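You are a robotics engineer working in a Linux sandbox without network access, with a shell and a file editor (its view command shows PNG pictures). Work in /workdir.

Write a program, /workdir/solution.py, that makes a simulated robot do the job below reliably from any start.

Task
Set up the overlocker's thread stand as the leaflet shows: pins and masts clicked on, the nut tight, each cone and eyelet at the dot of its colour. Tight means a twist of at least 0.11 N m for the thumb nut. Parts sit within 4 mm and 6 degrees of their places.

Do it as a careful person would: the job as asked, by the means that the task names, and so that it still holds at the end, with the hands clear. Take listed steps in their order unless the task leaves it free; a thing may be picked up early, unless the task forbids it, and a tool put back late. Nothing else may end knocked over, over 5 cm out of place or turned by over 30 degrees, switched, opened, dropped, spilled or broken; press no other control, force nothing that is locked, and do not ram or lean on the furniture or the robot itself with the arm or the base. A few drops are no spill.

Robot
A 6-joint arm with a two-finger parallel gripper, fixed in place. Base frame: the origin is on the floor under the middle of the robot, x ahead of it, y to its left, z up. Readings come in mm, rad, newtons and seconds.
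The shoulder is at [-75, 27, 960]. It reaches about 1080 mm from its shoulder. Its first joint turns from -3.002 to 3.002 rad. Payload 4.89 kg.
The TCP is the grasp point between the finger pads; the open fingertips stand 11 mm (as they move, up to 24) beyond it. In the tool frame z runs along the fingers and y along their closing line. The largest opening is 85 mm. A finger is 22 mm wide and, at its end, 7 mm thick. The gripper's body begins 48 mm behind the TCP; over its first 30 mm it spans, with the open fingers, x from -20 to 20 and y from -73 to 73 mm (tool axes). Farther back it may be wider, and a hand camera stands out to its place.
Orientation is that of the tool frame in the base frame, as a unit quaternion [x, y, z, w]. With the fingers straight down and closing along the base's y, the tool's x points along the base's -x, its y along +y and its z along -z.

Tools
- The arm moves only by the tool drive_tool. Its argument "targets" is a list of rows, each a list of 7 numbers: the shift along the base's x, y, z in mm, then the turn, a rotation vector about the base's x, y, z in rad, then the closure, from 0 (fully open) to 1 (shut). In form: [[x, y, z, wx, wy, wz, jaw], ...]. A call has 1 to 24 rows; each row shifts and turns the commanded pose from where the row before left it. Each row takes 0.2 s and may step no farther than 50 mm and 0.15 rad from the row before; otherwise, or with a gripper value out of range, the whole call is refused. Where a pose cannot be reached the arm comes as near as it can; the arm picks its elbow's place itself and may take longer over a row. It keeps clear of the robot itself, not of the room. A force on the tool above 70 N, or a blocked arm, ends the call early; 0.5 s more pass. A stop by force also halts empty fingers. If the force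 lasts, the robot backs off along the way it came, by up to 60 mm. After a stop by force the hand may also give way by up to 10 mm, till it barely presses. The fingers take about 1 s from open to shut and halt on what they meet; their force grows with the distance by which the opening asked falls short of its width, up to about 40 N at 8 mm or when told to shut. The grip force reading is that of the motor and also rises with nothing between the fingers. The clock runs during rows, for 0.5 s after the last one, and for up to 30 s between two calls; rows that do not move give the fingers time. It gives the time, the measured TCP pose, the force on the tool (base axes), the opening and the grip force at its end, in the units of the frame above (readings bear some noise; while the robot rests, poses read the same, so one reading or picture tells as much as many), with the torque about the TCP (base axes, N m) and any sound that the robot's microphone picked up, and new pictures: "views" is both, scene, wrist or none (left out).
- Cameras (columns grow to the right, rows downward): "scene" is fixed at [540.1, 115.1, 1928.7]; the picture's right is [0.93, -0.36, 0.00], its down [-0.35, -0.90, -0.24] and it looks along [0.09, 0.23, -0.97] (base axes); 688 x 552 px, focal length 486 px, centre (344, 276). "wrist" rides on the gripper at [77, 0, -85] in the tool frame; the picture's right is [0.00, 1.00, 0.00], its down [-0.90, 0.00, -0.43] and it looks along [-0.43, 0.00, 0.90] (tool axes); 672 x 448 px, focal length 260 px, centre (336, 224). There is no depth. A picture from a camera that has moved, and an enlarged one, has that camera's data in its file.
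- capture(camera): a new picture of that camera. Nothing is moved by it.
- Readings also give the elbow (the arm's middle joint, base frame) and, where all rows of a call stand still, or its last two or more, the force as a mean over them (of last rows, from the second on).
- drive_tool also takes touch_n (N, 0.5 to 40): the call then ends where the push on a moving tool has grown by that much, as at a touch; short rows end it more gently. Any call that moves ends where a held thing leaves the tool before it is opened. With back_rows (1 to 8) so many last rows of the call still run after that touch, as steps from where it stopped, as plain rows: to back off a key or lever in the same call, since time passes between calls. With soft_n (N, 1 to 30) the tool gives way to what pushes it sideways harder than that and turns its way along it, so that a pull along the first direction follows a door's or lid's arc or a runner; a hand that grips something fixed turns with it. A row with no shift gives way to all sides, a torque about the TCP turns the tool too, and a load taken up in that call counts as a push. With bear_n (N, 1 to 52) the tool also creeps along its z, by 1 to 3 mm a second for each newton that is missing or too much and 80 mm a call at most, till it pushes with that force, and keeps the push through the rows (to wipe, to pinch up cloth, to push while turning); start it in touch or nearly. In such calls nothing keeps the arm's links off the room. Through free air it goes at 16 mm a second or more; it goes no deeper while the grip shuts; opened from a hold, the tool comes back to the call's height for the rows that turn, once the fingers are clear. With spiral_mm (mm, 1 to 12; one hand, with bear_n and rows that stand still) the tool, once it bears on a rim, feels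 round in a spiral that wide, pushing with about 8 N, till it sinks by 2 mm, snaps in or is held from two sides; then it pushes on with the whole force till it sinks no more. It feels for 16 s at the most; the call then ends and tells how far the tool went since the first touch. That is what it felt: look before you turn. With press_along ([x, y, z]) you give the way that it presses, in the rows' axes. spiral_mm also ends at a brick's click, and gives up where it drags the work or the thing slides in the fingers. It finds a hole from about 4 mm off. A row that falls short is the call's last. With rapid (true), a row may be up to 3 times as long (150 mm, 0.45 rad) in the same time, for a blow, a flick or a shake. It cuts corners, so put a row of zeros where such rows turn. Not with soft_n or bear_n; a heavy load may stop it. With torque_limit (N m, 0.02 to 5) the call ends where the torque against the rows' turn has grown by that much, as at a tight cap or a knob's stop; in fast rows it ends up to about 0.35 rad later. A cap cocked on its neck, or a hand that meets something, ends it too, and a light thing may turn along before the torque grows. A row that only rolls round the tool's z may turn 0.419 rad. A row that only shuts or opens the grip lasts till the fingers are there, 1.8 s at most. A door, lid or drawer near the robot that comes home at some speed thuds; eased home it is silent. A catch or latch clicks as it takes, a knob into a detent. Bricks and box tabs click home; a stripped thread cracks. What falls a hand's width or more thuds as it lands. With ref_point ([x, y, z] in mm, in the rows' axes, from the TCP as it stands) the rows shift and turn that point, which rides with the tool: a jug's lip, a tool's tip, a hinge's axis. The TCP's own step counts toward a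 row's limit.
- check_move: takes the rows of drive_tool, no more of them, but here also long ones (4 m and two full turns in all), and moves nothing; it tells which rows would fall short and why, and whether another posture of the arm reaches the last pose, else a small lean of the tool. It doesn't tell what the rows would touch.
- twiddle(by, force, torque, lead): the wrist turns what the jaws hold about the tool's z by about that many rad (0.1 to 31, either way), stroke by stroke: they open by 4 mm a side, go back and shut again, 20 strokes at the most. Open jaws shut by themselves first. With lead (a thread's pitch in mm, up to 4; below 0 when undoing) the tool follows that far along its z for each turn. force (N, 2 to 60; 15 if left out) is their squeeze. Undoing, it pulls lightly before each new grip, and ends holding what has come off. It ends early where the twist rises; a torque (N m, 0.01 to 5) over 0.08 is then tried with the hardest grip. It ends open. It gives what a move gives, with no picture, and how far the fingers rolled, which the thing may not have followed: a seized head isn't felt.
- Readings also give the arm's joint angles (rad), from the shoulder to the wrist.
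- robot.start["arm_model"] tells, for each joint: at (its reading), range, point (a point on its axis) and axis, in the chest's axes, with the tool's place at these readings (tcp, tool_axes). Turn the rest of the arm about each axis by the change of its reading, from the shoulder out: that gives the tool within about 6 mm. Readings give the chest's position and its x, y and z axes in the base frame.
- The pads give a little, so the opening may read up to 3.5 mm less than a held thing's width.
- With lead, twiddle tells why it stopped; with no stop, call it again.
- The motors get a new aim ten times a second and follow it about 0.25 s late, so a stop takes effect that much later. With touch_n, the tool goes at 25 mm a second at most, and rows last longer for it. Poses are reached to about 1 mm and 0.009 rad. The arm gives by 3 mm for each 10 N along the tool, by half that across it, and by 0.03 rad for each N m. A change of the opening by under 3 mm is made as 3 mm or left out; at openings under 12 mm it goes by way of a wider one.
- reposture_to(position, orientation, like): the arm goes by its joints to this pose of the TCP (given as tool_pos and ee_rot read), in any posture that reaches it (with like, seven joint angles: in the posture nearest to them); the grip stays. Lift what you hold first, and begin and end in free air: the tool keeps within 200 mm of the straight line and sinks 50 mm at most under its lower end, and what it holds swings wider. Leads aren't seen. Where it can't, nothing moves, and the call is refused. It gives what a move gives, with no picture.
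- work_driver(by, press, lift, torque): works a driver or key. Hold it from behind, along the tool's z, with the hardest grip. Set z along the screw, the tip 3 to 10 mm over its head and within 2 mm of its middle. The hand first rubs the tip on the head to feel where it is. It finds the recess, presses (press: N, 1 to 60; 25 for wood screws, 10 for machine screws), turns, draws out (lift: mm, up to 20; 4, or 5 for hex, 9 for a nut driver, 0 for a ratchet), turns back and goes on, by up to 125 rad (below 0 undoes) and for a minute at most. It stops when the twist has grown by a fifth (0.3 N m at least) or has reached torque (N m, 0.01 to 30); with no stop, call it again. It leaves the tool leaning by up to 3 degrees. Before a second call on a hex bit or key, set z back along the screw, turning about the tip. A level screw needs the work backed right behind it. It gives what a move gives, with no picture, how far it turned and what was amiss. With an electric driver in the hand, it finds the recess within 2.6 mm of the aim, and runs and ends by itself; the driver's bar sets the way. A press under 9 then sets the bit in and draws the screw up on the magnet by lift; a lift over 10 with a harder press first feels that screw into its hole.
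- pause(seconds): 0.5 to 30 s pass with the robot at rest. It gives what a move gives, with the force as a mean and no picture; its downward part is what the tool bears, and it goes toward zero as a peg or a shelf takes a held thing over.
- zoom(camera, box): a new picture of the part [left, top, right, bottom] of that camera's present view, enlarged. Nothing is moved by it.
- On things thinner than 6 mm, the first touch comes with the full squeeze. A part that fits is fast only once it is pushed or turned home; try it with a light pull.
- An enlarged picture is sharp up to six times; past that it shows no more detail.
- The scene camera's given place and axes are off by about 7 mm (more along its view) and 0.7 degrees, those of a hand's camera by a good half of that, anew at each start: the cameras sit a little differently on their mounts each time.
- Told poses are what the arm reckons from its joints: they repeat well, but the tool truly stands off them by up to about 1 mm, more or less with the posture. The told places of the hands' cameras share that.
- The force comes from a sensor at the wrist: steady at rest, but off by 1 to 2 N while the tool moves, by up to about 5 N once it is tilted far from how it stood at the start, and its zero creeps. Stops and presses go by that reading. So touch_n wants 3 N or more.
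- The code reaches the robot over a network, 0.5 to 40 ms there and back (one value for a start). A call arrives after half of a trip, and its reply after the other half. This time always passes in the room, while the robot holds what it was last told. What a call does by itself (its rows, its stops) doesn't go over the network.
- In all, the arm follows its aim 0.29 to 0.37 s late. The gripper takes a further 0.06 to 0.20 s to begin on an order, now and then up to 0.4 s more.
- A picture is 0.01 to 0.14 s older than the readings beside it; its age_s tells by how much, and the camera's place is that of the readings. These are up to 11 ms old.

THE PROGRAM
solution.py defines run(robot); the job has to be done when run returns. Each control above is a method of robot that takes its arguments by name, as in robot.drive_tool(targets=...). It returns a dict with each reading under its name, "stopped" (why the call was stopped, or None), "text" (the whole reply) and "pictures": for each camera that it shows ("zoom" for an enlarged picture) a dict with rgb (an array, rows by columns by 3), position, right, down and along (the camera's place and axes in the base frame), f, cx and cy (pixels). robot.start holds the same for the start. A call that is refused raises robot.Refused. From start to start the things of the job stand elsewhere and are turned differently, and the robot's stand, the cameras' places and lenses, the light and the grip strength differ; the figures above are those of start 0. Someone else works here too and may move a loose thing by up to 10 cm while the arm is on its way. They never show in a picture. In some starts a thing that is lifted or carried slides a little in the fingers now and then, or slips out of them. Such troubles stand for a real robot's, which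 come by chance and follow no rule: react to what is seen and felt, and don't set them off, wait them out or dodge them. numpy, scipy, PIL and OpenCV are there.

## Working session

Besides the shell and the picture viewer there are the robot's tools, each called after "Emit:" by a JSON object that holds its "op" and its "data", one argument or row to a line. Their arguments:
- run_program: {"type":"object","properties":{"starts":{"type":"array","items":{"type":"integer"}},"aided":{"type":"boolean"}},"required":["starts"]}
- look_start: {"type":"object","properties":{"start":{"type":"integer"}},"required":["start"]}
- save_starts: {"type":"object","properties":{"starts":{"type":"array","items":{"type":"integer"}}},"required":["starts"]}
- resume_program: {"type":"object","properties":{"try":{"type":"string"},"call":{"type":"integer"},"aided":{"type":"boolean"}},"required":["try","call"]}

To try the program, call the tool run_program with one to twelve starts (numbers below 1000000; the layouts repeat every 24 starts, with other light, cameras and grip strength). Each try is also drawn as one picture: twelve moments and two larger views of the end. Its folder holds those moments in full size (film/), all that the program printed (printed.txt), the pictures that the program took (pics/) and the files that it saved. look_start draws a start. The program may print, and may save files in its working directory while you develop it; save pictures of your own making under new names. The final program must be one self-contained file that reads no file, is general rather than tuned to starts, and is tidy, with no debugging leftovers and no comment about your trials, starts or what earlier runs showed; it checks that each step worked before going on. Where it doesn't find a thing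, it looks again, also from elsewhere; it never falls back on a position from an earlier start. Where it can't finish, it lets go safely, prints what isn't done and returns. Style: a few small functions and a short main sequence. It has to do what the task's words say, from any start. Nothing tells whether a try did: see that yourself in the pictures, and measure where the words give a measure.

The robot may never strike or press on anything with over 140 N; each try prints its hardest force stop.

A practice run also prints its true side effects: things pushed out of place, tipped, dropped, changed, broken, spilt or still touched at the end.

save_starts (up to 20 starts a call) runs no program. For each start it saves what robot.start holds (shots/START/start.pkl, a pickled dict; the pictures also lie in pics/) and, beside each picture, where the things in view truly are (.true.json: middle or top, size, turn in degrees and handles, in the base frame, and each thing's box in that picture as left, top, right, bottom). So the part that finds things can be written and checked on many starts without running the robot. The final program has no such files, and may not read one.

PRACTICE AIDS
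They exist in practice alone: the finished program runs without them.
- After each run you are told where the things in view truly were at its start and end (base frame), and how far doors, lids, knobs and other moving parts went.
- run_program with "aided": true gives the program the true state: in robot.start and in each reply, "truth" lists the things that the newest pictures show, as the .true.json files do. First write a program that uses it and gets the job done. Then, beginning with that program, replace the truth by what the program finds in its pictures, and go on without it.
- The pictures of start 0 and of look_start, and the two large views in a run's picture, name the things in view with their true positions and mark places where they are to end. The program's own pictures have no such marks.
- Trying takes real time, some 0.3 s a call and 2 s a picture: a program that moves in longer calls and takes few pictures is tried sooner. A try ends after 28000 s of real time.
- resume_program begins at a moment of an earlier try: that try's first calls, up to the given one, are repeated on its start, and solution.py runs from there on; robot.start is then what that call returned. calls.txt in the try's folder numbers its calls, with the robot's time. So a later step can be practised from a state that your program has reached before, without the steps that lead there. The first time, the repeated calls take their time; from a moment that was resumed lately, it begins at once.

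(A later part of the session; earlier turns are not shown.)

Emit:
{"op": "run_program", "data": {
  "starts": [12,13,14,15,16,17,18,19],
  "aided": false
}}

```text
start 12: the program ran to its end; ended at 206 s after 95 calls; force stops 0; side effects: none; picture: runs/033_start12/film.png
truly, at the start (base frame, mm): thread stand base middle [590.0, 412.0, 756.0], turned -45.0 degrees; cone holder middle [760.0, 231.0, 756.0], turned 56.0 degrees; thread cone middle [341.0, 689.0, 795.0], turned -100.0 degrees; cone holder middle [803.0, -50.0, 756.0], turned -41.0 degrees; thread cone middle [361.0, 535.0, 795.0], turned -17.0 degrees; cone holder middle [682.0, 533.0, 756.0], turned -178.0 degrees; thread cone middle [587.0, 648.0, 795.0], turned -38.0 degrees; cone holder middle [775.0, 130.0, 756.0], turned 50.0 degrees; thread cone middle [189.0, 667.0, 795.0], turned -82.0 degrees; thread guide bar middle [563.0, 231.0, 746.0], turned -59.0 degrees; long mast middle [908.0, 248.0, 752.0], turned 100.0 degrees; mast extension middle [718.0, 104.0, 796.0], turned -39.0 degrees; spool pin middle [105.0, 562.0, 747.0], turned -66.0 degrees; spool pin middle [257.0, 560.0, 773.0], turned -73.0 degrees; spool pin middle [226.0, 474.0, 748.0], turned 163.0 degrees; spool pin middle [329.0, 410.0, 748.0], turned -156.0 degrees
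truly, at the end (base frame, mm): thread stand base middle [590.0, 412.0, 756.0], turned -45.0 degrees; cone holder middle [760.0, 231.0, 756.0], turned 56.0 degrees; thread cone middle [341.0, 689.0, 795.0], turned -100.0 degrees; cone holder middle [803.0, -50.0, 756.0], turned -41.0 degrees; thread cone middle [361.0, 535.0, 795.0], turned -17.0 degrees; cone holder middle [682.0, 533.0, 756.0], turned -178.0 degrees; thread cone middle [587.0, 648.0, 795.0], turned -38.0 degrees; cone holder middle [775.0, 130.0, 756.0], turned 50.0 degrees; thread cone middle [189.0, 667.0, 795.0], turned -82.0 degrees; thread guide bar middle [563.0, 231.0, 746.0], turned -59.0 degrees; long mast middle [908.0, 248.0, 752.0], turned 100.0 degrees; mast extension middle [718.0, 104.0, 796.0], turned -39.0 degrees; spool pin middle [105.0, 562.0, 747.0], turned -66.0 degrees; spool pin middle [257.0, 560.0, 773.0], turned -73.0 degrees; spool pin middle [226.0, 474.0, 748.0], turned 163.0 degrees; spool pin middle [329.0, 410.0, 748.0], turned -156.0 degrees
@call 0 clock 0.0 real 0 cpu 0
   base in []
Setback: the base is not in sight.
   last: taken
@call 16 clock 36.2 real 58 cpu 11
   base in []
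Setback: the base is not in sight.
   last: taken
@call 32 clock 71.4 real 120 cpu 20
   base in []
Setback: the base is not in sight.
   last: taken
@call 48 clock 105.9 real 177 cpu 28
   base in []
Setback: the base is not in sight.
   last: taken
@call 64 clock 139.7 real 228 cpu 36
   base in []
Setback: the base is not in sight.
   last: taken
@call 80 clock 172.8 real 265 cpu 43
   base in []
Setback: the base is not in sight.
   last: taken
Not done: spool pin not on, spool pin not on, spool pin not on, spool pin not on, cone holder not on, cone holder not on, cone holder not on, cone holder not on, long mast not on, mast extension not on, guide bar not on, thumb nut not on, yellow cone not on, green cone not on, red cone not on, blue cone not on.
end calls 95 real 313 cpu 51 mem 461

start 13: the program ran to its end; ended at 1154 s after 544 calls; force stops 0; side effects: none; picture: runs/033_start13/film.png
truly, at the start (base frame, mm): thread stand base middle [593.0, 546.0, 756.0], turned -128.0 degrees; cone holder middle [1063.0, 131.0, 756.0], turned 85.0 degrees; thread cone middle [427.0, 823.0, 795.0], turned -154.0 degrees; cone holder middle [753.0, 376.0, 756.0], turned 53.0 degrees; thread cone middle [439.0, 674.0, 795.0], turned -17.0 degrees; cone holder middle [985.0, 39.0, 756.0], turned -160.0 degrees; thread cone middle [550.0, 754.0, 795.0], turned -135.0 degrees; cone holder middle [855.0, -13.0, 756.0], turned -93.0 degrees; thread cone middle [315.0, 752.0, 795.0], turned -41.0 degrees; thread guide bar middle [508.0, 309.0, 746.0], turned -44.0 degrees; long mast middle [939.0, 256.0, 752.0], turned 97.0 degrees; mast extension middle [805.0, 191.0, 796.0], turned -16.0 degrees; spool pin middle [200.0, 637.0, 748.0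], turned -177.0 degrees; spool pin middle [368.0, 591.0, 748.0], turned -113.0 degrees; spool pin middle [288.0, 516.0, 748.0], turned 160.0 degrees; spool pin middle [369.0, 451.0, 748.0], turned -168.0 degrees
truly, at the end (base frame, mm): thread stand base middle [593.0, 546.0, 756.0], turned -128.0 degrees; cone holder middle [511.0, 463.0, 780.0], turned 123.0 degrees; thread cone middle [656.0, 644.0, 807.0], turned 122.0 degrees; cone holder middle [656.0, 645.0, 780.0], turned 75.0 degrees; thread cone middle [607.0, 585.0, 807.0], turned -70.0 degrees; cone holder middle [559.0, 524.0, 780.0], turned -123.0 degrees; thread cone middle [559.0, 524.0, 807.0], turned 172.0 degrees; cone holder middle [607.0, 585.0, 780.0], turned -41.0 degrees; thread cone middle [511.0, 462.0, 807.0], turned -109.0 degrees; thread guide bar middle [627.0, 519.0, 950.0], turned -128.0 degrees; long mast middle [633.0, 514.0, 815.0], turned 52.0 degrees; mast extension middle [633.0, 514.0, 911.0], turned 52.0 degrees; thumb nut middle [633.0, 514.0, 964.0], turned -91.0 degrees
  0. ] 
   plan yellow cone cost 11 w 48 askew 0.0 up 1 seat True lean 20->20 q [ 1.    0.99  1.02  2.35  1.55 -0.05] -> [0.76 1.04 0.82 2.01 1.89 1.14]
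   confirm yellow cone 0.87 [0.54 0.64] 
   grip 48.0 slip [ 0.13 -0.44  0.38] [0.06 0.06 0.33] force [-0.8, -0.7, 1.1]
   route 11 nodes of 534 least 20 lows [ 44  55 133 150 169 128]
   hold 0.86 slide 0.3 
   base 0.98 [ 0.75 -0.36 -0.22]
   touch [ 0.14 -0.3   0.25] [-0.8, 0.1, 0.9] [0.0, -0.14, 0.0]
   base 0.98 [0.65 0.28 0.29]
   confirm yellow cone 0.80 [-0.28 -0.46] 
@call 482 clock 1021.3 real 1595 cpu 205
   examine green cone 0.97 [437.58 674.53 795.42] moved [1.5 1.5 0. ] 
   plan green cone cost 16 w 48 askew 0.0 up 1 seat True lean 20->20 q [0.9  0.73 1.53 2.61 1.61 0.11] -> [0.73 0.81 1.3  2.34 1.84 0.84]
   confirm green cone 0.91 [ 1.1  -0.28] 
   grip 48.3 slip [-0.28 -0.46  0.08] [-0.03 -0.32 -0.14] force [-0.4, 0.1, 3.7]
   route 7 nodes of 140 least 25 lows [ 50  71  97 127]
   hold 0.92 slide 0.2 
   base 0.98 [-0.94  0.17 -0.22]
   touch [0.69 0.31 0.09] [-0.7, 0.4, 1.0] [-0.03, -0.17, -0.01]
   base 0.98 [0.64 0.16 0.24]
   confirm green cone 0.87 [-0.08  0.45] 
@call 502 clock 1062.5 real 1641 cpu 214
   base in []
   examine red cone 0.94 [547.91 754.73 795.42] moved [0. 0. 0.] 
   plan red cone cost 16 w 48 askew 0.0 up 1 seat True lean 20->20 q [0.85 0.99 1.01 2.35 1.59 0.06] -> [0.71 0.66 1.59 2.48 1.83 0.82]
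   base in []
   confirm red cone 0.89 [ 1.01 -0.92] 
   grip 48.3 slip [ 0.02 -0.12  0.18] [-0.13  0.12  0.11] force [-1.0, -0.5, 0.8]
   route 9 nodes of 312 least 25 lows [ 48  38  59  78 127]
   hold 0.92 slide 0.0 
   base 0.99 [-0.88  0.57 -0.13]
   touch [ 0.73  0.14 -0.07] [0.0, 0.6, 1.1] [-0.02, -0.11, -0.03]
   base 0.98 [ 0.2  -0.32  0.15]
   confirm red cone 0.89 [0.37 0.38] 
@call 522 clock 1106.9 real 1691 cpu 224
   examine blue cone 0.98 [314.61 750.37 795.42] moved [-1.5  3.   0. ] 
   plan blue cone cost 16 w 48 askew 0.0 up 1 seat True lean 20->20 q [1.08 0.76 1.46 2.57 1.58 0.03] -> [0.69 0.52 1.84 2.6  1.82 0.79]
   confirm blue cone 0.94 [1.   0.02] 
   grip 47.2 slip [-0.34 -0.1   0.08] [ 0.24 -0.33 -0.18] force [-0.5, -0.6, 0.9]
   route 12 nodes of 624 least 25 lows [48 63 46 61 75 89]
   hold 0.87 slide -0.1 
   base 0.98 [-0.74  0.57 -0.02]
   touch [ 0.44 -0.13  0.42] [-0.7, 0.2, 1.0] [-0.03, -0.09, -0.03]
   base 0.98 [ 0.26 -0.19 -0.  ]
   confirm blue cone 0.88 [0.82 0.19] 
The thread stand is set up.
end calls 544 real 1743 cpu 233 mem 521

start 14: the program ran to its end; ended at 1177 s after 563 calls; force stops 0; side effects: none; picture: runs/033_start14/film.png
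truly, at the start (base frame, mm): thread stand base middle [735.0, 383.0, 756.0], turned -33.0 degrees; cone holder middle [716.0, 137.0, 756.0], turned -120.0 degrees; thread cone middle [403.0, 654.0, 795.0], turned -32.0 degrees; cone holder middle [855.0, 102.0, 756.0], turned 78.0 degrees; thread cone middle [462.0, 369.0, 795.0], turned -77.0 degrees; cone holder middle [927.0, 185.0, 756.0], turned 17.0 degrees; thread cone middle [561.0, 583.0, 795.0], turned -48.0 degrees; cone holder middle [990.0, -84.0, 756.0], turned -107.0 degrees; thread cone middle [299.0, 595.0, 795.0], turned 160.0 degrees; thread guide bar middle [669.0, 51.0, 746.0], turned -40.0 degrees; long mast middle [1015.0, 177.0, 752.0], turned 45.0 degrees; mast extension middle [992.0, 32.0, 796.0], turned -40.0 degrees; spool pin middle [254.0, 528.0, 748.0], turned -169.0 degrees; spool pin middle [296.0, 435.0, 748.0], turned 135.0 degrees; spool pin middle [430.0, 524.0, 749.0], turned -40.0 degrees; spool pin middle [514.0, 242.0, 749.0], turned -60.0 degrees
truly, at the end (base frame, mm): thread stand base middle [735.0, 383.0, 756.0], turned -33.0 degrees; cone holder middle [826.0, 308.0, 780.0], turned -108.0 degrees; thread cone middle [631.0, 437.0, 807.0], turned -51.0 degrees; cone holder middle [760.0, 351.0, 780.0], turned 89.0 degrees; thread cone middle [696.0, 395.0, 807.0], turned -84.0 degrees; thread cone middle [760.0, 352.0, 807.0], turned -67.0 degrees; thread cone middle [825.0, 308.0, 807.0], turned 142.0 degrees; thread guide bar middle [759.0, 420.0, 950.0], turned -34.0 degrees; long mast middle [763.0, 426.0, 815.0], turned -124.0 degrees; mast extension middle [763.0, 426.0, 911.0], turned 56.0 degrees; thumb nut middle [763.0, 426.0, 964.0], turned 140.0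 degrees
0.04 -0.4 ] [-0.3, 1.6, 0.7] [-0.18, 0.03, -0.08]
   base 0.98 [ 0.62 -0.13 -0.24]
   confirm blue cone 0.91 [0.14 1.02] 
@call 488 clock 1022.9 real 1635 cpu 205
   examine red cone 0.94 [559.78 582.76 794.8 ] moved [ 0.  -1.5  0. ] 
   plan red cone cost 15 w 48 askew 0.0 up 1 seat True lean 20->20 q [ 0.67  0.71  1.57  2.62  1.53 -0.1 ] -> [ 0.27  0.72  1.51  2.57  1.51 -0.18]
   confirm red cone 0.89 [0.12 0.91] 
   grip 48.1 slip [-0.34 -0.03  0.09] [-0.05  0.03 -0.1 ] force [-0.4, 1.4, 0.2]
   route 14 nodes of 818 least 18 lows [43 50 33 48 62 43 89]
   hold 0.93 slide 0.2 
   base 0.97 [-0.7  -0.13  0.23]
   touch [-0.18  0.37 -0.03] [0.6, 1.5, 1.5] [-0.21, 0.13, -0.08]
   base 0.98 [ 0.46 -0.1  -0.24]
   confirm red cone 0.88 [0.09 1.73] 
@call 508 clock 1066.2 real 1686 cpu 215
   examine green cone 0.95 [461.08 370.09 794.8 ] moved [1.5 1.5 0. ] 
   plan green cone cost 15 w 48 askew 0.0 up 1 seat True lean 20->20 q [ 0.49  0.34  2.25  2.93  1.56 -0.03] -> [ 0.37  0.65  1.63  2.63  1.54 -0.09]
   follow green cone 0.30 bare 0.53
Setback: something has been moved.
   last: taken
   found green cone 0.83 [521.1  385.99 794.8 ] 0 
@call 522 clock 1088.3 real 1717 cpu 223
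   examine green cone 0.93 [521.1  384.49 794.8 ] moved [ 0.  -1.5  0. ] 
   plan green cone cost 15 w 48 askew 0.0 up 1 seat True lean 20->20 q [ 0.46  0.43  2.09  2.87  1.55 -0.06] -> [ 0.37  0.65  1.63  2.63  1.54 -0.09]
   confirm green cone 0.89 [1.26 0.24] 
   grip 47.5 slip [ 0.34 -0.2   0.29] [ 0.1   0.24 -0.2 ] force [0.3, 1.6, 0.6]
   route 7 nodes of 155 least 25 lows [ 47  72  99 127]
   hold 0.91 slide 0.1 
   base 0.98 [-0.4  -0.23  0.16]
   touch [0.9  0.17 0.13] [0.1, 1.1, 1.6] [-0.13, 0.13, -0.05]
   base 0.98 [ 0.64 -0.02 -0.22]
   confirm green cone 0.83 [0.92 0.28] 
@call 542 clock 1130.3 real 1764 cpu 232
   examine yellow cone 0.94 [401.06 654.12 794.8 ] moved [ 0.  -4.5  0. ] 
   plan yellow cone cost 15 w 48 askew 0.0 up 1 seat True lean 20->20 q [0.92 0.66 1.66 2.67 1.62 0.13] -> [0.47 0.61 1.72 2.68 1.57 0.01]
   confirm yellow cone 0.86 [-0.06  1.08] 
   grip 47.2 slip [ 0.46 -0.72 -0.31] [-0.11  0.13  0.01] force [0.3, 1.3, 0.5]
   route 13 nodes of 807 least 22 lows [ 43  59  43  57  71  84 127]
   hold 0.92 slide -0.0 
   base 0.98 [-0.46  0.27  0.1 ]
   touch [0.55 0.11 0.18] [0.2, 1.2, 0.8] [-0.15, 0.1, -0.05]
   base 0.98 [ 0.44 -0.32  0.02]
   confirm yellow cone 0.83 [1.06 0.25] 
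The thread stand is set up.
end calls 563 real 1815 cpu 241 mem 521

start 15: the program ran to its end; ended at 1294 s after 612 calls; force stops 0; side effects: none; picture: runs/033_start15/film.png
truly, at the start (base frame, mm): thread stand base middle [710.0, 600.0, 756.0], turned 53.0 degrees; cone holder middle [802.0, 438.0, 756.0], turned -8.0 degrees; thread cone middle [340.0, 833.0, 795.0], turned -52.0 degrees; cone holder middle [765.0, 83.0, 756.0], turned 46.0 degrees; thread cone middle [469.0, 597.0, 795.0], turned -158.0 degrees; cone holder middle [793.0, 313.0, 756.0], turned 122.0 degrees; thread cone middle [595.0, 712.0, 795.0], turned -149.0 degrees; cone holder middle [823.0, -42.0, 756.0], turned 171.0 degrees; thread cone middle [422.0, 764.0, 795.0], turned -124.0 degrees; thread guide bar middle [652.0, 253.0, 746.0], turned -19.0 degrees; long mast middle [986.0, 216.0, 752.0], turned -121.0 degrees; mast extension middle [871.0, 120.0, 796.0], turned -33.0 degrees; spool pin middle [197.0, 669.0, 748.0], turned 120.0 degrees; spool pin middle [331.0, 687.0, 748.0], turned -84.0 degrees; spool pin middle [417.0, 437.0, 748.0], turned 110.0 degrees; spool pin middle [506.0, 373.0, 749.0], turned -100.0 degrees
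truly, at the end (base frame, mm): thread stand base middle [710.0, 600.0, 756.0], turned 53.0 degrees; cone holder middle [650.0, 499.0, 780.0], turned 1.0 degrees; thread cone middle [340.0, 833.0, 795.0], turned -52.0 degrees; cone holder middle [698.0, 561.0, 780.0], turned 84.0 degrees; thread cone middle [469.0, 597.0, 795.0], turned -158.0 degrees; cone holder middle [792.0, 686.0, 780.0], turned 144.0 degrees; thread cone middle [595.0, 712.0, 795.0], turned -149.0 degrees; cone holder middle [744.0, 623.0, 780.0], turned -136.0 degrees; thread cone middle [422.0, 764.0, 795.0], turned -124.0 degrees; thread guide bar middle [676.0, 627.0, 950.0], turned 53.0 degrees; long mast middle [670.0, 631.0, 815.0], turned 53.0 degrees; mast extension middle [670.0, 631.0, 911.0], turned 53.0 degrees; thumb nut middle [726.0, 223.0, 748.0], turned -36.0 degrees
 [-0.7   0.41] 
   grip 25.5 slip [0.2  0.03 0.21] [-0.34  0.11  0.11] force [0.9, 0.2, 0.8]
   route 3 nodes of 3 least 25 lows [30 25]
   down [0.01 0.23 0.  ]
@call 541 clock 1171.5 real 1530 cpu 317
   examine thumb nut 0.96 [705.05 264.3  748.67] moved [0. 0. 0.] 
   plan thumb nut cost 216 w 26 askew 0.0 up 1 seat False lean 0->0 q [0.2  0.76 1.54 2.3  1.57 0.11] -> [0.13 0.76 1.53 2.29 1.57 0.13]
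   confirm thumb nut 0.95 [-0.42  0.18] 
   grip 25.5 slip [-0.43 -0.09 -0.29] [ 0.12 -0.11  0.16] force [0.8, 0.4, 1.8]
   route 3 nodes of 3 least 25 lows [35 25]
   down [-0.16  0.5  -0.1 ]
@call 555 clock 1194.9 real 1557 cpu 321
   examine thumb nut 0.96 [725.79 222.55 748.67] moved [0. 0. 0.] 
   plan thumb nut cost 216 w 26 askew 0.0 up 1 seat False lean 0->0 q [0.13 0.76 1.52 2.29 1.57 0.13] -> [ 0.2   0.76  1.54  2.3   1.57 -0.15]
   confirm thumb nut 0.94 [-0.75  0.33] 
   grip 25.5 slip [-0.14  0.08  0.41] [0.23 0.23 0.23] force [0.3, 0.3, 1.1]
   route 3 nodes of 3 least 25 lows [36 25]
   down [ 0.43  0.15 -0.2 ]
@call 569 clock 1218.6 real 1581 cpu 326
   examine thumb nut 0.97 [705.49 264.12 748.67] moved [0. 0. 0.] 
   plan thumb nut cost 216 w 26 askew 0.0 up 1 seat False lean 0->0 q [0.2  0.76 1.54 2.3  1.57 0.11] -> [0.13 0.76 1.53 2.29 1.57 0.13]
   confirm thumb nut 0.94 [-0.78  0.17] 
   grip 25.5 slip [-0.07  0.35 -0.19] [-0.01  0.23 -0.19] force [1.3, 0.5, 0.7]
   route 3 nodes of 3 least 25 lows [29 25]
   down [ 0.24  0.2  -0.3 ]
@call 583 clock 1241.7 real 1607 cpu 330
   examine thumb nut 0.96 [726.19 222.25 748.67] moved [0. 0. 0.] 
   plan thumb nut cost 216 w 26 askew 0.0 up 1 seat False lean 0->0 q [0.13 0.77 1.52 2.29 1.57 0.13] -> [ 0.2   0.76  1.54  2.3   1.57 -0.15]
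   confirm thumb nut 0.95 [-0.75  0.16] 
   grip 25.5 slip [-0.2   0.01 -0.19] [-0.34  0.    0.11] force [1.0, 0.3, 0.5]
   route 3 nodes of 3 least 25 lows [29 24]
   down [-0.01 -0.13 -0.2 ]
@call 597 clock 1265.5 real 1630 cpu 335
   examine thumb nut 0.97 [705.03 263.93 748.67] moved [0. 0. 0.] 
   plan thumb nut cost 216 w 26 askew 0.0 up 1 seat False lean 0->0 q [0.19 0.75 1.54 2.3  1.57 0.11] -> [0.13 0.76 1.53 2.29 1.57 0.13]
   confirm thumb nut 0.94 [-0.54  0.2 ] 
   grip 25.5 slip [0.71 0.51 1.01] [ 0.34  0.01 -0.07] force [0.6, 0.8, 1.4]
   route 3 nodes of 3 least 25 lows [29 25]
   down [-0.05  0.5  -0.2 ]
Not done: thumb nut not on, yellow cone not on, green cone not on, red cone not on, blue cone not on.
end calls 612 real 1659 cpu 339 mem 519

start 16: the program ran to its end; ended at 1901 s after 852 calls; force stops 0; side effects: none; picture: runs/033_start16/film.png
truly, at the start (base frame, mm): thread stand base middle [692.0, 460.0, 756.0], turned -45.0 degrees; cone holder middle [698.0, 86.0, 756.0], turned -44.0 degrees; thread cone middle [521.0, 843.0, 795.0], turned 61.0 degrees; cone holder middle [863.0, 259.0, 756.0], turned -121.0 degrees; thread cone middle [476.0, 630.0, 795.0], turned -5.0 degrees; cone holder middle [996.0, 115.0, 756.0], turned 62.0 degrees; thread cone middle [589.0, 742.0, 795.0], turned 173.0 degrees; cone holder middle [919.0, 176.0, 756.0], turned 102.0 degrees; thread cone middle [272.0, 678.0, 795.0], turned -46.0 degrees; thread guide bar middle [684.0, 238.0, 746.0], turned 142.0 degrees; long mast middle [1023.0, 223.0, 752.0], turned -29.0 degrees; mast extension middle [783.0, 91.0, 796.0], turned -30.0 degrees; spool pin middle [225.0, 610.0, 748.0], turned -147.0 degrees; spool pin middle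 [449.0, 510.0, 748.0], turned -148.0 degrees; spool pin middle [355.0, 485.0, 748.0], turned -150.0 degrees; spool pin middle [466.0, 337.0, 748.0], turned -39.0 degrees
truly, at the end (base frame, mm): thread stand base middle [692.0, 460.0, 756.0], turned -45.0 degrees; cone holder middle [710.0, 424.0, 780.0], turned -44.0 degrees; thread cone middle [599.0, 533.0, 807.0], turned 17.0 degrees; cone holder middle [655.0, 478.0, 780.0], turned -135.0 degrees; thread cone middle [656.0, 479.0, 807.0], turned -34.0 degrees; cone holder middle [600.0, 533.0, 780.0], turned 64.0 degrees; thread cone middle [710.0, 423.0, 807.0], turned 143.0 degrees; cone holder middle [766.0, 369.0, 780.0], turned 118.0 degrees; thread cone middle [766.0, 369.0, 807.0], turned 138.0 degrees; thread guide bar middle [723.0, 491.0, 950.0], turned -45.0 degrees; long mast middle [728.0, 496.0, 815.0], turned 46.0 degrees; mast extension middle [728.0, 496.0, 911.0], turned 46.0 degrees; thumb nut middle [728.0, 496.0, 964.0], turned -107.0 degrees
 cone cost 11 w 48 askew 0.0 up 1 seat True lean 20->20 q [-0.04  0.6   1.76  2.64  1.36 -0.62] -> [ 0.29  0.75  1.45  2.54  1.49 -0.23]
   confirm blue cone 0.95 [ 1.26 -0.4 ] 
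   grip 48.1 slip [-0.19  0.37 -0.25] [-0.06 -0.09  0.34] force [0.6, 0.7, -1.1]
   route 7 nodes of 217 least 18 lows [ 42  69  98 127]
   hold 0.94 slide -3.4 
   base 0.98 [-0.59 -0.19  0.32]
   touch [0.7  0.06 0.2 ] [0.2, 0.2, -0.7] [-0.09, -0.02, -0.05]
   base 0.98 [ 0.32  0.55 -0.27]
   confirm blue cone 0.90 [1.06 1.33] 
@call 788 clock 1773.7 real 2380 cpu 405
   examine red cone 0.89 [589.67 744.14 795.54] moved [ 1.5 -1.5  0. ] 
   plan red cone cost 15 w 48 askew 0.0 up 1 seat True lean 20->20 q [0.81 1.02 0.94 2.32 1.58 0.02] -> [0.42 0.72 1.51 2.57 1.62 0.14]
   confirm red cone 0.90 [-0.4  -0.39] 
   grip 48.1 slip [ 0.43 -0.04  0.75] [0.23 0.13 0.2 ] force [0.3, 0.3, -0.2]
   route 15 nodes of 985 least 16 lows [ 44  62  45  91 103 114 122 127]
   hold 0.94 slide -0.4 
   base 0.97 [0.05 0.11 0.21]
   touch [ 0.59  0.22 -0.55] [0.5, 0.4, -0.9] [-0.05, -0.09, -0.04]
   base 0.98 [ 0.49  0.05 -0.22]
   confirm red cone 0.85 [-1.12  0.19] 
@call 810 clock 1817.4 real 2426 cpu 414
   examine green cone 0.97 [476.48 629.65 795.54] moved [1.5 0.  0. ] 
   plan green cone cost 15 w 48 askew 0.0 up 1 seat True lean 20->20 q [0.81 0.69 1.6  2.64 1.58 0.02] -> [0.53 0.7  1.55 2.58 1.66 0.24]
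   confirm green cone 0.93 [0.34 0.66] 
   grip 47.5 slip [-0.09  0.33  0.15] [-0.11 -0.11 -0.13] force [0.4, 0.6, -0.9]
   route 10 nodes of 343 least 24 lows [ 44  64  83 101 119]
   hold 0.95 slide -0.4 
   base 0.98 [-0.02  0.27  0.13]
   touch [ 0.46  0.26 -0.4 ] [0.6, 0.6, -0.6] [-0.11, -0.05, -0.08]
   base 0.98 [ 0.57  0.02 -0.15]
   confirm green cone 0.86 [0.76 0.76] 
@call 831 clock 1857.8 real 2470 cpu 423
   examine yellow cone 0.87 [522.38 845.75 795.54] moved [ 3.  -1.5  0. ] 
   plan yellow cone cost 15 w 48 askew 0.0 up 1 seat True lean 20->20 q [ 0.92  1.18  0.63  2.15  1.53 -0.12] -> [0.64 0.69 1.55 2.57 1.7  0.35]
   confirm yellow cone 0.90 [0.21 0.22] 
   grip 48.4 slip [ 0.09 -0.13 -0.05] [ 0.11 -0.17  0.09] force [0.8, 0.0, -0.8]
   route 15 nodes of 871 least 24 lows [ 41  61  47  63  44  54  92 127]
   hold 0.92 slide -0.8 
   base 0.98 [0.21 0.59 0.02]
   touch [ 0.54 -0.11 -0.83] [0.9, 0.9, -1.0] [-0.06, -0.02, -0.07]
   base 0.98 [ 0.01 -0.11  0.01]
   confirm yellow cone 0.79 [-1.29 -0.77] 
The thread stand is set up.
end calls 852 real 2515 cpu 429 mem 520

start 17: the program ran to its end; ended at 1137 s after 558 calls; force stops 0; side effects: none; picture: runs/033_start17/film.png
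truly, at the start (base frame, mm): thread stand base middle [707.0, 515.0, 756.0], turned -43.0 degrees; cone holder middle [762.0, 278.0, 756.0], turned 129.0 degrees; thread cone middle [466.0, 937.0, 795.0], turned 129.0 degrees; cone holder middle [845.0, -23.0, 756.0], turned 171.0 degrees; thread cone middle [482.0, 612.0, 795.0], turned -49.0 degrees; cone holder middle [743.0, 144.0, 756.0], turned -54.0 degrees; thread cone middle [483.0, 772.0, 795.0], turned 152.0 degrees; cone holder middle [1007.0, 194.0, 756.0], turned -127.0 degrees; thread cone middle [370.0, 715.0, 795.0], turned -103.0 degrees; thread guide bar middle [597.0, 264.0, 746.0], turned 127.0 degrees; long mast middle [841.0, 249.0, 752.0], turned -136.0 degrees; mast extension middle [767.0, 85.0, 796.0], turned -40.0 degrees; spool pin middle [152.0, 748.0, 748.0], turned -176.0 degrees; spool pin middle [292.0, 635.0, 748.0], turned -136.0 degrees; spool pin middle [273.0, 535.0, 748.0], turned -128.0 degrees; spool pin middle [332.0, 483.0, 749.0], turned -167.0 degrees
truly, at the end (base frame, mm): thread stand base middle [707.0, 515.0, 756.0], turned -43.0 degrees; cone holder middle [727.0, 478.0, 780.0], turned 115.0 degrees; thread cone middle [466.0, 937.0, 795.0], turned 129.0 degrees; cone holder middle [784.0, 425.0, 780.0], turned -156.0 degrees; thread cone middle [482.0, 612.0, 795.0], turned -49.0 degrees; cone holder middle [670.0, 530.0, 780.0], turned -129.0 degrees; thread cone middle [483.0, 772.0, 795.0], turned 152.0 degrees; cone holder middle [613.0, 584.0, 780.0], turned -35.0 degrees; thread cone middle [370.0, 715.0, 795.0], turned -103.0 degrees; thread guide bar middle [737.0, 547.0, 950.0], turned -43.0 degrees; long mast middle [742.0, 552.0, 815.0],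 turned -43.0 degrees; mast extension middle [742.0, 552.0, 911.0], turned 47.0 degrees; thumb nut middle [725.0, 222.0, 748.0], turned -33.0 degrees
 [-0.75 -0.18] 
   grip 25.6 slip [-0.53  0.01  0.23] [ 0.11 -0.11 -0.11] force [-0.6, -0.7, 0.3]
   route 3 nodes of 3 least 25 lows [30 25]
   down [-0.07  0.   -0.2 ]
@call 487 clock 1009.5 real 1399 cpu 252
   examine thumb nut 0.97 [747.03 180.15 747.36] moved [0. 0. 0.] 
   plan thumb nut cost 218 w 26 askew 0.0 up 1 seat False lean 0->0 q [0.07 0.78 1.5  2.28 1.57 0.07] -> [0.13 0.77 1.53 2.29 1.57 0.13]
   confirm thumb nut 0.97 [-0.52 -0.09] 
   grip 25.6 slip [ 0.24  0.34 -0.47] [ 0.34  0.23 -0.34] force [-0.5, -1.1, 0.7]
   route 3 nodes of 3 least 25 lows [34 24]
   down [ 0.66 -0.4  -0.2 ]
@call 501 clock 1034.1 real 1426 cpu 257
   examine thumb nut 0.97 [726.61 221.6  747.36] moved [0. 0. 0.] 
   plan thumb nut cost 218 w 26 askew 0.0 up 1 seat False lean 0->0 q [0.13 0.77 1.53 2.29 1.57 0.13] -> [0.07 0.78 1.5  2.28 1.57 0.07]
   confirm thumb nut 0.97 [-0.5  -0.18] 
   grip 25.6 slip [-0.09 -0.25 -0.07] [ 0.    0.   -0.11] force [-0.4, -1.3, 0.2]
   route 3 nodes of 3 least 25 lows [29 25]
   down [ 0.49 -0.3   0.  ]
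@call 515 clock 1058.6 real 1454 cpu 263
   examine thumb nut 0.97 [748.99 179.7  747.36] moved [1.5 0.  0. ] 
   plan thumb nut cost 218 w 26 askew 0.0 up 1 seat False lean 0->0 q [0.07 0.78 1.49 2.28 1.57 0.07] -> [0.13 0.77 1.53 2.29 1.57 0.13]
   confirm thumb nut 0.97 [-0.77  0.02] 
   grip 25.6 slip [-0.75  0.65 -0.57] [ 0.    0.   -0.11] force [-0.4, -0.7, 0.7]
   route 3 nodes of 3 least 25 lows [30 25]
   down [0.15 0.2  0.  ]
@call 529 clock 1083.4 real 1482 cpu 269
   examine thumb nut 0.97 [726.15 222.2  747.36] moved [0. 0. 0.] 
   plan thumb nut cost 218 w 26 askew 0.0 up 1 seat False lean 0->0 q [0.13 0.77 1.53 2.29 1.57 0.13] -> [0.07 0.78 1.5  2.28 1.57 0.07]
   confirm thumb nut 0.97 [-0.68 -0.14] 
   grip 25.6 slip [-0.65  0.14  0.53] [0. 0. 0.] force [-0.3, -1.0, 0.4]
   route 3 nodes of 3 least 25 lows [30 25]
   down [ 0.35  0.3  -0.3 ]
@call 543 clock 1107.7 real 1510 cpu 274
   examine thumb nut 0.97 [747.3  180.35 747.36] moved [0. 0. 0.] 
   plan thumb nut cost 218 w 26 askew 0.0 up 1 seat False lean 0->0 q [0.07 0.78 1.5  2.28 1.57 0.07] -> [0.13 0.77 1.53 2.29 1.57 0.13]
   confirm thumb nut 0.97 [-0.44 -0.33] 
   grip 25.6 slip [-0.09 -0.34  0.23] [0.11 0.11 0.  ] force [-0.2, -0.6, 0.3]
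   route 3 nodes of 3 least 25 lows [28 24]
   down [-0.41  0.6  -0.1 ]
Not done: thumb nut not on, yellow cone not on, green cone not on, red cone not on, blue cone not on.
end calls 558 real 1541 cpu 279 mem 500

start 18: the program ran to its end; ended at 1420 s after 653 calls; force stops 0; side effects: none; picture: runs/033_start18/film.png
truly, at the start (base frame, mm): thread stand base middle [668.0, 536.0, 756.0], turned 131.0 degrees; cone holder middle [480.0, 458.0, 756.0], turned 83.0 degrees; thread cone middle [393.0, 858.0, 795.0], turned 66.0 degrees; cone holder middle [852.0, 55.0, 756.0], turned -72.0 degrees; thread cone middle [473.0, 677.0, 795.0], turned -42.0 degrees; cone holder middle [817.0, 348.0, 756.0], turned 82.0 degrees; thread cone middle [671.0, 767.0, 795.0], turned 18.0 degrees; cone holder middle [879.0, 434.0, 756.0], turned 144.0 degrees; thread cone middle [377.0, 719.0, 795.0], turned -22.0 degrees; thread guide bar middle [687.0, 213.0, 746.0], turned 123.0 degrees; long mast middle [883.0, 306.0, 752.0], turned -134.0 degrees; mast extension middle [879.0, 183.0, 796.0], turned -58.0 degrees; spool pin middle [228.0, 743.0, 748.0], turned -102.0 degrees; spool pin middle [303.0, 630.0, 748.0], turned 102.0 degrees; spool pin middle [359.0, 541.0, 748.0], turned -97.0 degrees; spool pin middle [394.0, 609.0, 749.0], turned -152.0 degrees
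truly, at the end (base frame, mm): thread stand base middle [668.0, 536.0, 756.0], turned 131.0 degrees; thread cone middle [756.0, 456.0, 807.0], turned 92.0 degrees; thread cone middle [705.0, 516.0, 807.0], turned 103.0 degrees; thread cone middle [653.0, 575.0, 807.0], turned 163.0 degrees; thread cone middle [602.0, 633.0, 807.0], turned 18.0 degrees; thread guide bar middle [635.0, 507.0, 950.0], turned 131.0 degrees; long mast middle [630.0, 503.0, 815.0], turned -49.0 degrees; mast extension middle [630.0, 503.0, 911.0], turned -139.0 degrees; thumb nut middle [630.0, 503.0, 964.0], turned -172.0 degrees
ow 22: the held thing left the tool; the commanded pose is now the measured one).
   last: clock: 1229.2 | tool_pos: [539.8, 422.5, 882.7] | ee_rot: [0.358, 0.933, -0.021, 0.03] | ft_force: [0.6, 0.2, 0.8] | ft_torque: [-0.05, 0.08, -0.04] | gripper_width: 10.4 | gripper_force: 1.1 | joint angles: [0.539, 0.485, 0.0, 1.658, 2.147, 1.642, 1.271] | elbow: [226.2, 108.0, 1335.9] | joints allow a turn about th
   found red cone 0.80 [493.96 453.97 795.43] 0 
@call 586 clock 1238.4 real 1854 cpu 293
   examine red cone 0.94 [493.96 452.47 795.43] moved [ 0.  -1.5  0. ] 
   plan red cone cost 66 w 45 askew 0.0 up 1 seat True lean 15->15 q [0.6  0.44 1.94 2.65 1.59 0.07] -> [0.65 1.13 0.5  1.41 1.71 2.57]
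   confirm red cone 0.86 [0.53 0.25] 
   grip 44.8 slip [-0.09 -0.06  0.04] [-0.01  0.13  0.04] force [0.5, -0.4, 2.0]
   route 20 nodes of 1003 least 19 lows [ 50  54  61  36  43  50  56  63  69 107]
   hold 0.91 slide -0.3 
   base 0.98 [ 0.4   0.21 -0.12]
   touch [ 0.02 -0.08 -0.58] [1.1, -0.1, 1.8] [0.01, 0.16, -0.05]
   base 0.97 [-0.51  0.69  0.27]
   confirm red cone 0.93 [0.73 0.76] 
@call 609 clock 1303.0 real 1927 cpu 309
   base in []
   examine green cone 0.97 [473.98 678.   795.43] moved [0. 0. 0.] 
   plan green cone cost 70 w 45 askew 0.0 up 1 seat True lean 15->15 q [0.86 0.76 1.38 2.4  1.59 0.07] -> [ 0.49  1.13  0.49  1.37  1.49 -2.85]
   confirm green cone 0.92 [0.38 0.07] 
   grip 44.8 slip [ 0.22  0.06 -0.36] [0.34 0.07 0.14] force [0.7, -0.5, 1.5]
   route 26 nodes of 1284 least 18 lows [42 43 44 47 52 59 34 40 47 55 33 43 75]
   hold 0.91 slide -0.8 
   base 0.97 [ 0.4   0.01 -0.09]
   touch [ 0.39 -0.11 -0.85] [0.8, 0.3, 1.0] [-0.04, 0.0, -0.01]
   base 0.96 [-0.4   0.08  0.04]
   confirm green cone 0.91 [ 0.64 -0.48] 
   base in [0.49]
@call 630 clock 1358.2 real 1994 cpu 329
   examine yellow cone 0.80 [393.93 859.51 795.43] moved [0. 0. 0.] 
   plan yellow cone cost 33 w 53 askew 0.0 up 1 seat True lean 20->20 q [0.96 1.2  0.58 1.84 1.23 1.76] -> [0.35 1.16 0.53 1.42 1.35 0.66]
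   confirm yellow cone 0.91 [-0.14  1.16] 
   grip 52.4 slip [-0.01  0.4   0.54] [0.14 0.13 0.1 ] force [0.5, 0.6, 3.1]
   route 26 nodes of 1232 least 20 lows [43 47 52 57 62 36 42 49 56 63 39 75 75]
   hold 0.95 slide 0.2 
   base 0.91 [ 1.5  -1.59  0.14]
   touch [-0.53  0.23  0.27] [0.5, 0.3, 1.1] [-0.08, 0.0, 0.0]
   base 0.96 [-0.99  1.29 -0.26]
   confirm yellow cone 0.84 [-0.01  0.16] 
The thread stand is set up.
end calls 653 real 2060 cpu 342 mem 504

start 19: the program ran to its end; ended at 1149 s after 538 calls; force stops 0; side effects: none; picture: runs/033_start19/film.png
truly, at the start (base frame, mm): thread stand base middle [543.0, -267.0, 756.0], turned 43.0 degrees; cone holder middle [552.0, -601.0, 756.0], turned -179.0 degrees; thread cone middle [1003.0, -236.0, 795.0], turned 101.0 degrees; cone holder middle [472.0, -648.0, 756.0], turned 100.0 degrees; thread cone middle [740.0, -76.0, 795.0], turned -134.0 degrees; cone holder middle [790.0, -424.0, 756.0], turned 46.0 degrees; thread cone middle [873.0, -323.0, 795.0], turned -149.0 degrees; cone holder middle [594.0, -470.0, 756.0], turned 149.0 degrees; thread cone middle [862.0, -136.0, 795.0], turned 44.0 degrees; thread guide bar middle [262.0, -507.0, 746.0], turned 34.0 degrees; long mast middle [367.0, -714.0, 752.0], turned -3.0 degrees; mast extension middle [358.0, -596.0, 796.0], turned -141.0 degrees; spool pin middle [843.0, -2.0, 748.0], turned 32.0 degrees; spool pin middle [759.0, 26.0, 773.0], turned -101.0 degrees; spool pin middle [677.0, -51.0, 748.0], turned -158.0 degrees; spool pin middle [542.0, -41.0, 745.0], turned 158.0 degrees
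truly, at the end (base frame, mm): thread stand base middle [543.0, -267.0, 756.0], turned 43.0 degrees; thread cone middle [466.0, -358.0, 807.0], turned -156.0 degrees; thread cone middle [523.0, -302.0, 807.0], turned -76.0 degrees; thread cone middle [580.0, -250.0, 807.0], turned -16.0 degrees; thread cone middle [637.0, -198.0, 807.0], turned 177.0 degrees; thread guide bar middle [513.0, -236.0, 950.0], turned 43.0 degrees; long mast middle [508.0, -230.0, 815.0], turned -137.0 degrees; mast extension middle [508.0, -230.0, 911.0], turned -137.0 degrees; thumb nut middle [508.0, -230.0, 964.0], turned 46.0 degrees
20->20 q [-0.34  0.8   1.39  2.54  1.54 -0.08] -> [-0.61  0.58  1.55  1.82  1.42 -2.7 ]
   confirm blue cone 0.91 [0.33 0.68] 
   grip 48.3 slip [ 0.23 -0.39  0.02] [-0.22  0.06  0.38] force [0.2, -1.6, 1.0]
   route 13 nodes of 444 least 25 lows [ 41  42  50  64  78  99 127]
   hold 0.92 slide -0.3 
   base 0.97 [ 0.24 -1.23  0.27]
   touch [ 0.17 -0.58 -0.48] [0.8, 0.0, 2.6] [-0.05, 0.01, 0.02]
   base 0.98 [-0.34  0.4  -0.1 ]
   confirm blue cone 0.95 [-0.28 -0.89] 
@call 475 clock 1009.3 real 1559 cpu 184
   examine red cone 0.92 [ 873.3  -323.11  794.87] moved [ 0.  -1.5  0. ] 
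   plan red cone cost 17 w 48 askew 0.0 up 1 seat True lean 20->20 q [-0.54  0.93  1.13  2.41  1.57 -0.01] -> [-0.77  0.51  1.69  1.9   1.38 -2.59]
   confirm red cone 0.89 [1.15 2.35] 
   grip 48.3 slip [ 0.43 -0.63  0.52] [0.23 0.16 0.26] force [0.2, -0.5, 1.3]
   route 13 nodes of 660 least 20 lows [ 44  49  58  40  53  72 127]
   hold 0.94 slide -0.4 
   base 0.96 [-0.07 -0.03 -0.11]
   touch [ 0.36  0.92 -0.4 ] [-0.1, 0.1, 3.0] [-0.06, -0.02, 0.03]
   base 0.97 [-0.47  0.35  0.06]
   confirm red cone 0.87 [-0.42  0.14] 
@call 497 clock 1058.6 real 1611 cpu 193
   examine green cone 0.96 [739.58 -76.2  794.87] moved [0. 0. 0.] 
   plan green cone cost 20 w 48 askew 0.0 up 1 seat True lean 20->20 q [-0.43  0.58  1.74  2.44  1.24 -1.19] -> [-0.89  0.47  1.74  1.89  1.42 -2.72]
   confirm green cone 0.89 [ 0.92 -0.17] 
   grip 48.3 slip [0.32 0.2  0.12] [-0.13 -0.28  0.37] force [0.0, -0.5, 2.1]
   route 14 nodes of 691 least 22 lows [43 49 57 37 51 66 85]
   hold 0.91 slide -0.1 
   base 0.97 [ 0.41  0.18 -0.08]
   touch [ 0.56  0.23 -0.19] [0.5, 0.1, 3.1] [-0.09, 0.03, 0.02]
   base 0.96 [-0.18  0.09  0.08]
   confirm green cone 0.86 [-1.82  1.79] 
@call 516 clock 1101.9 real 1659 cpu 202
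   examine yellow cone 0.88 [1004.54 -236.36  794.87] moved [0. 0. 0.] 
   plan yellow cone cost 18 w 48 askew 0.0 up 1 seat True lean 25->25 q [-0.4   1.17  0.69  2.29  1.51 -0.12] -> [-1.07  0.47  1.75  1.83  1.36 -2.65]
   confirm yellow cone 0.84 [-0.82  0.08] 
   grip 48.9 slip [ 0.12  0.15 -0.01] [ 0.28 -0.08 -0.12] force [0.3, -1.5, 0.9]
   route 22 nodes of 1250 least 22 lows [43 45 49 55 62 39 47 55 64 75 88]
   hold 0.83 slide -1.3 
   base 0.97 [-0.15 -0.23 -0.04]
   touch [ 0.54  0.08 -1.28] [0.4, 0.2, 3.5] [-0.16, 0.06, 0.0]
   base 0.95 [0.   0.69 0.13]
   confirm yellow cone 0.93 [-0.24 -1.57] 
   base in []
The thread stand is set up.
end calls 538 real 1707 cpu 208 mem 454
```

```bash
cd /workdir && cat dev/mont.py dev/tp.py; ls runs/033_start12/pics | head -20; python3 - <<'E'
import cv2,numpy as np,glob
fs=['runs/033_start12/pics/000_scene.png']+sorted(glob.glob('runs/033_start12/pics/*wrist.png'))[1:6]
a=[cv2.resize(cv2.imread(f),(672,448)) for f in fs]
cv2.imwrite('pics/m.png',np.vstack([np.hstack(a[:3]),np.hstack(a[3:])]))
E
```

```text
import sys, cv2, numpy as np
out, cols, scale = sys.argv[1], int(sys.argv[2]), float(sys.argv[3])
ims=[cv2.imread(f) for f in sys.argv[4:]]
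h=max(i.shape[0] for i in ims); w=max(i.shape[1] for i in ims)
t=[]
for f,i in zip(sys.argv[4:],ims):
    c=np.zeros((h,w,3),np.uint8); c[:i.shape[0],:i.shape[1]]=i
    c=cv2.resize(c,None,fx=scale,fy=scale,interpolation=cv2.INTER_AREA)
    cv2.putText(c,f.split('/')[-1][:-4],(3,13),0,0.45,(255,0,255),1); t.append(c)
while len(t)%cols: t.append(t[0]*0)
cv2.imwrite(out,np.vstack([np.hstack(t[i:i+cols]) for i in range(0,len(t),cols)]))
exec(open('/workdir/dev/lib.py').read())
def room_of(s):
    f=f'dev/room{s}.pkl'
    if not os.path.exists(f):
        L=pickle.load(open(f'runs/007_start{s}/log.pkl','rb')); GT=pickle.load(open('dev/gt7.pkl','rb'))
        full=L[1][1]['pictures']['scene']; t=[r['pictures']['zoom'] for k,r in L if k=='tile']
        big=cv2.resize(full['rgb'],None,fx=2,fy=2); q=[big[y:y+552,x:x+688] for x in (0,688) for y in (0,552)]
        ims=[a['rgb']*(blurred(b,8)+4)/(blurred(a['rgb'],8)+4) for a,b in zip(t,q)]
        v=View.of(dict(t[0],rgb=np.hstack([np.vstack(ims[:2]),np.vstack(ims[2:])]))); v.pose=v.pose@twist(GT[s][0])
        r=Room(View.of(full)); t0=time.time(); g=r.ground(v); r.find_base(g); r.recognise(g); r.map_table(g); print('survey',time.time()-t0)
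        pickle.dump((dict((k,x) for k,x in vars(r).items() if k not in('things','base')),r.base.pose,[t.pose for t in r.things]),open(f,'wb'))
    d,b,ps=pickle.load(open(f,'rb')); r=Room.__new__(Room); vars(r).update(d); r.heading=np.arctan2(*(r.centre-SHOULDER)[1::-1]); r.base=Thing(BASE,b)
    r.things=[Thing(seat.part,p) for seat,p in zip([x for st in LEAFLET for x in st],ps)]
    return r
TRACKS=[]
class FakeArm(Arm):
    def __init__(s): s.j=np.array([1.5,-.08,2.03,1.95,1.57,0]); s.opening=s.w=85.; s.rows=0; s.sounds=''; s.unclicked=False
    joints=property(lambda s:s.j); width=property(lambda s:s.w); pose=property(lambda s:skeleton(s.j)[-1])
    def drive(s,rows,**k): s.rows+=len(rows)
    def follow(s,path,strides):
        j=s.j; s.j=j; p=s.pose
        try: Arm.follow(s,path,strides)
        except Setback: pass
        s.j=path[-1]
        if s.job.held: TRACKS.append(apply(skeleton(path)[-1]@s.job.hold,s.job.held.part.middle)[:,0])
    def move(s,*p,**k):
        Arm.move(s,*p,**k); s.j=joints_for(p[-1])
    def hand_view(s): return None,None
    class robot: Refused=KeyError
class Dry(Job):
    def __init__(s,room): s.room=room; s.arm=FakeArm(); s.arm.job=s; s.held=None; s.has_bearings=True; s.missing=set()
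    def examine(s,thing): s.arm.opening=85; s.look_at(thing.middle)
    def take(s,thing,m):
        s.arm.opening=m.width+m.askew+STRADDLE; s.travel(raised(m.pick,rise_over(m.pick,s.arm.opening,thing.points)))
        s.held,s.hold,s.arm.w=thing,inv(m.grasp),m.width; s.arm.j=joints_for(m.pick); s.lift()
    def put(s,goal):
        t=s.held; t.pose=goal; s.held=None; tool=goal@inv(s.hold)
        s.arm.opening=s.arm.width+RELEASE; s.arm.j=joints_for(raised(tool,rise_over(tool,s.arm.opening,t.points))); return t
    def set_down(s,goal): s.travel(raised(goal,25)@inv(s.hold)); s.put(goal)
    def put_on(s,seat,goal):
        w=s.approach(seat,raised(goal,s.room.seat_pose(seat)[2,3]+seat.part.depth+HOVER-goal[2,3])@inv(s.hold)); t=s.put(goal); t.seat=seat; t.pose=s.room.seat_pose(seat)
        if w is not None: s.arm.j=w[-1]
        s.look_at(t.middle)
    def search(s,p): raise Setback('lost')
def SETBACK(j): raise SystemExit
if __name__=='__main__':
  for s in map(int,sys.argv[1:]):
    job=Dry(room_of(s)); t0=time.time(); print('== start',s,len(job.room.clutter),len(job.room.spots)); TRACKS.clear()
    pts=np.concatenate([t.points for t in job.room.known])
    try:
        while job.room.open_seats and job.fill(job.room.open_seats[0]): pass
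        job.park()
    except SystemExit: print('FAILED')
    print('time',time.time()-t0,'rows',job.arm.rows)
    im=np.full((900,1000,3),255,np.uint8); c=job.room.base.middle[:2]; P=lambda p:tuple(np.int32((p[:2]-c)*[.8,-.8]+[500,450]).tolist())
    for p in job.room.spots: cv2.circle(im,P(p),2,(200,230,250),-1)
    for p in pts[::2]: cv2.circle(im,P(p),1,(150,150,150),-1)
    for tr in TRACKS:
        for a,b in pairwise(tr): h=np.clip((a[2]-780)/200,0,1); cv2.line(im,P(a),P(b),(int(255*(1-h)),0,int(255*h)),2)
    cv2.imwrite(f'pics/t{s}.png',im)
000_scene.json
000_scene.png
000_wrist.json
000_wrist.png
004_wrist.json
004_wrist.png
006_wrist.json
006_wrist.png
008_wrist.json
008_wrist.png
012_wrist.json
012_wrist.png
014_wrist.json
014_wrist.png
017_wrist.json
017_wrist.png
024_wrist.json
024_wrist.png
026_wrist.json
026_wrist.png
```

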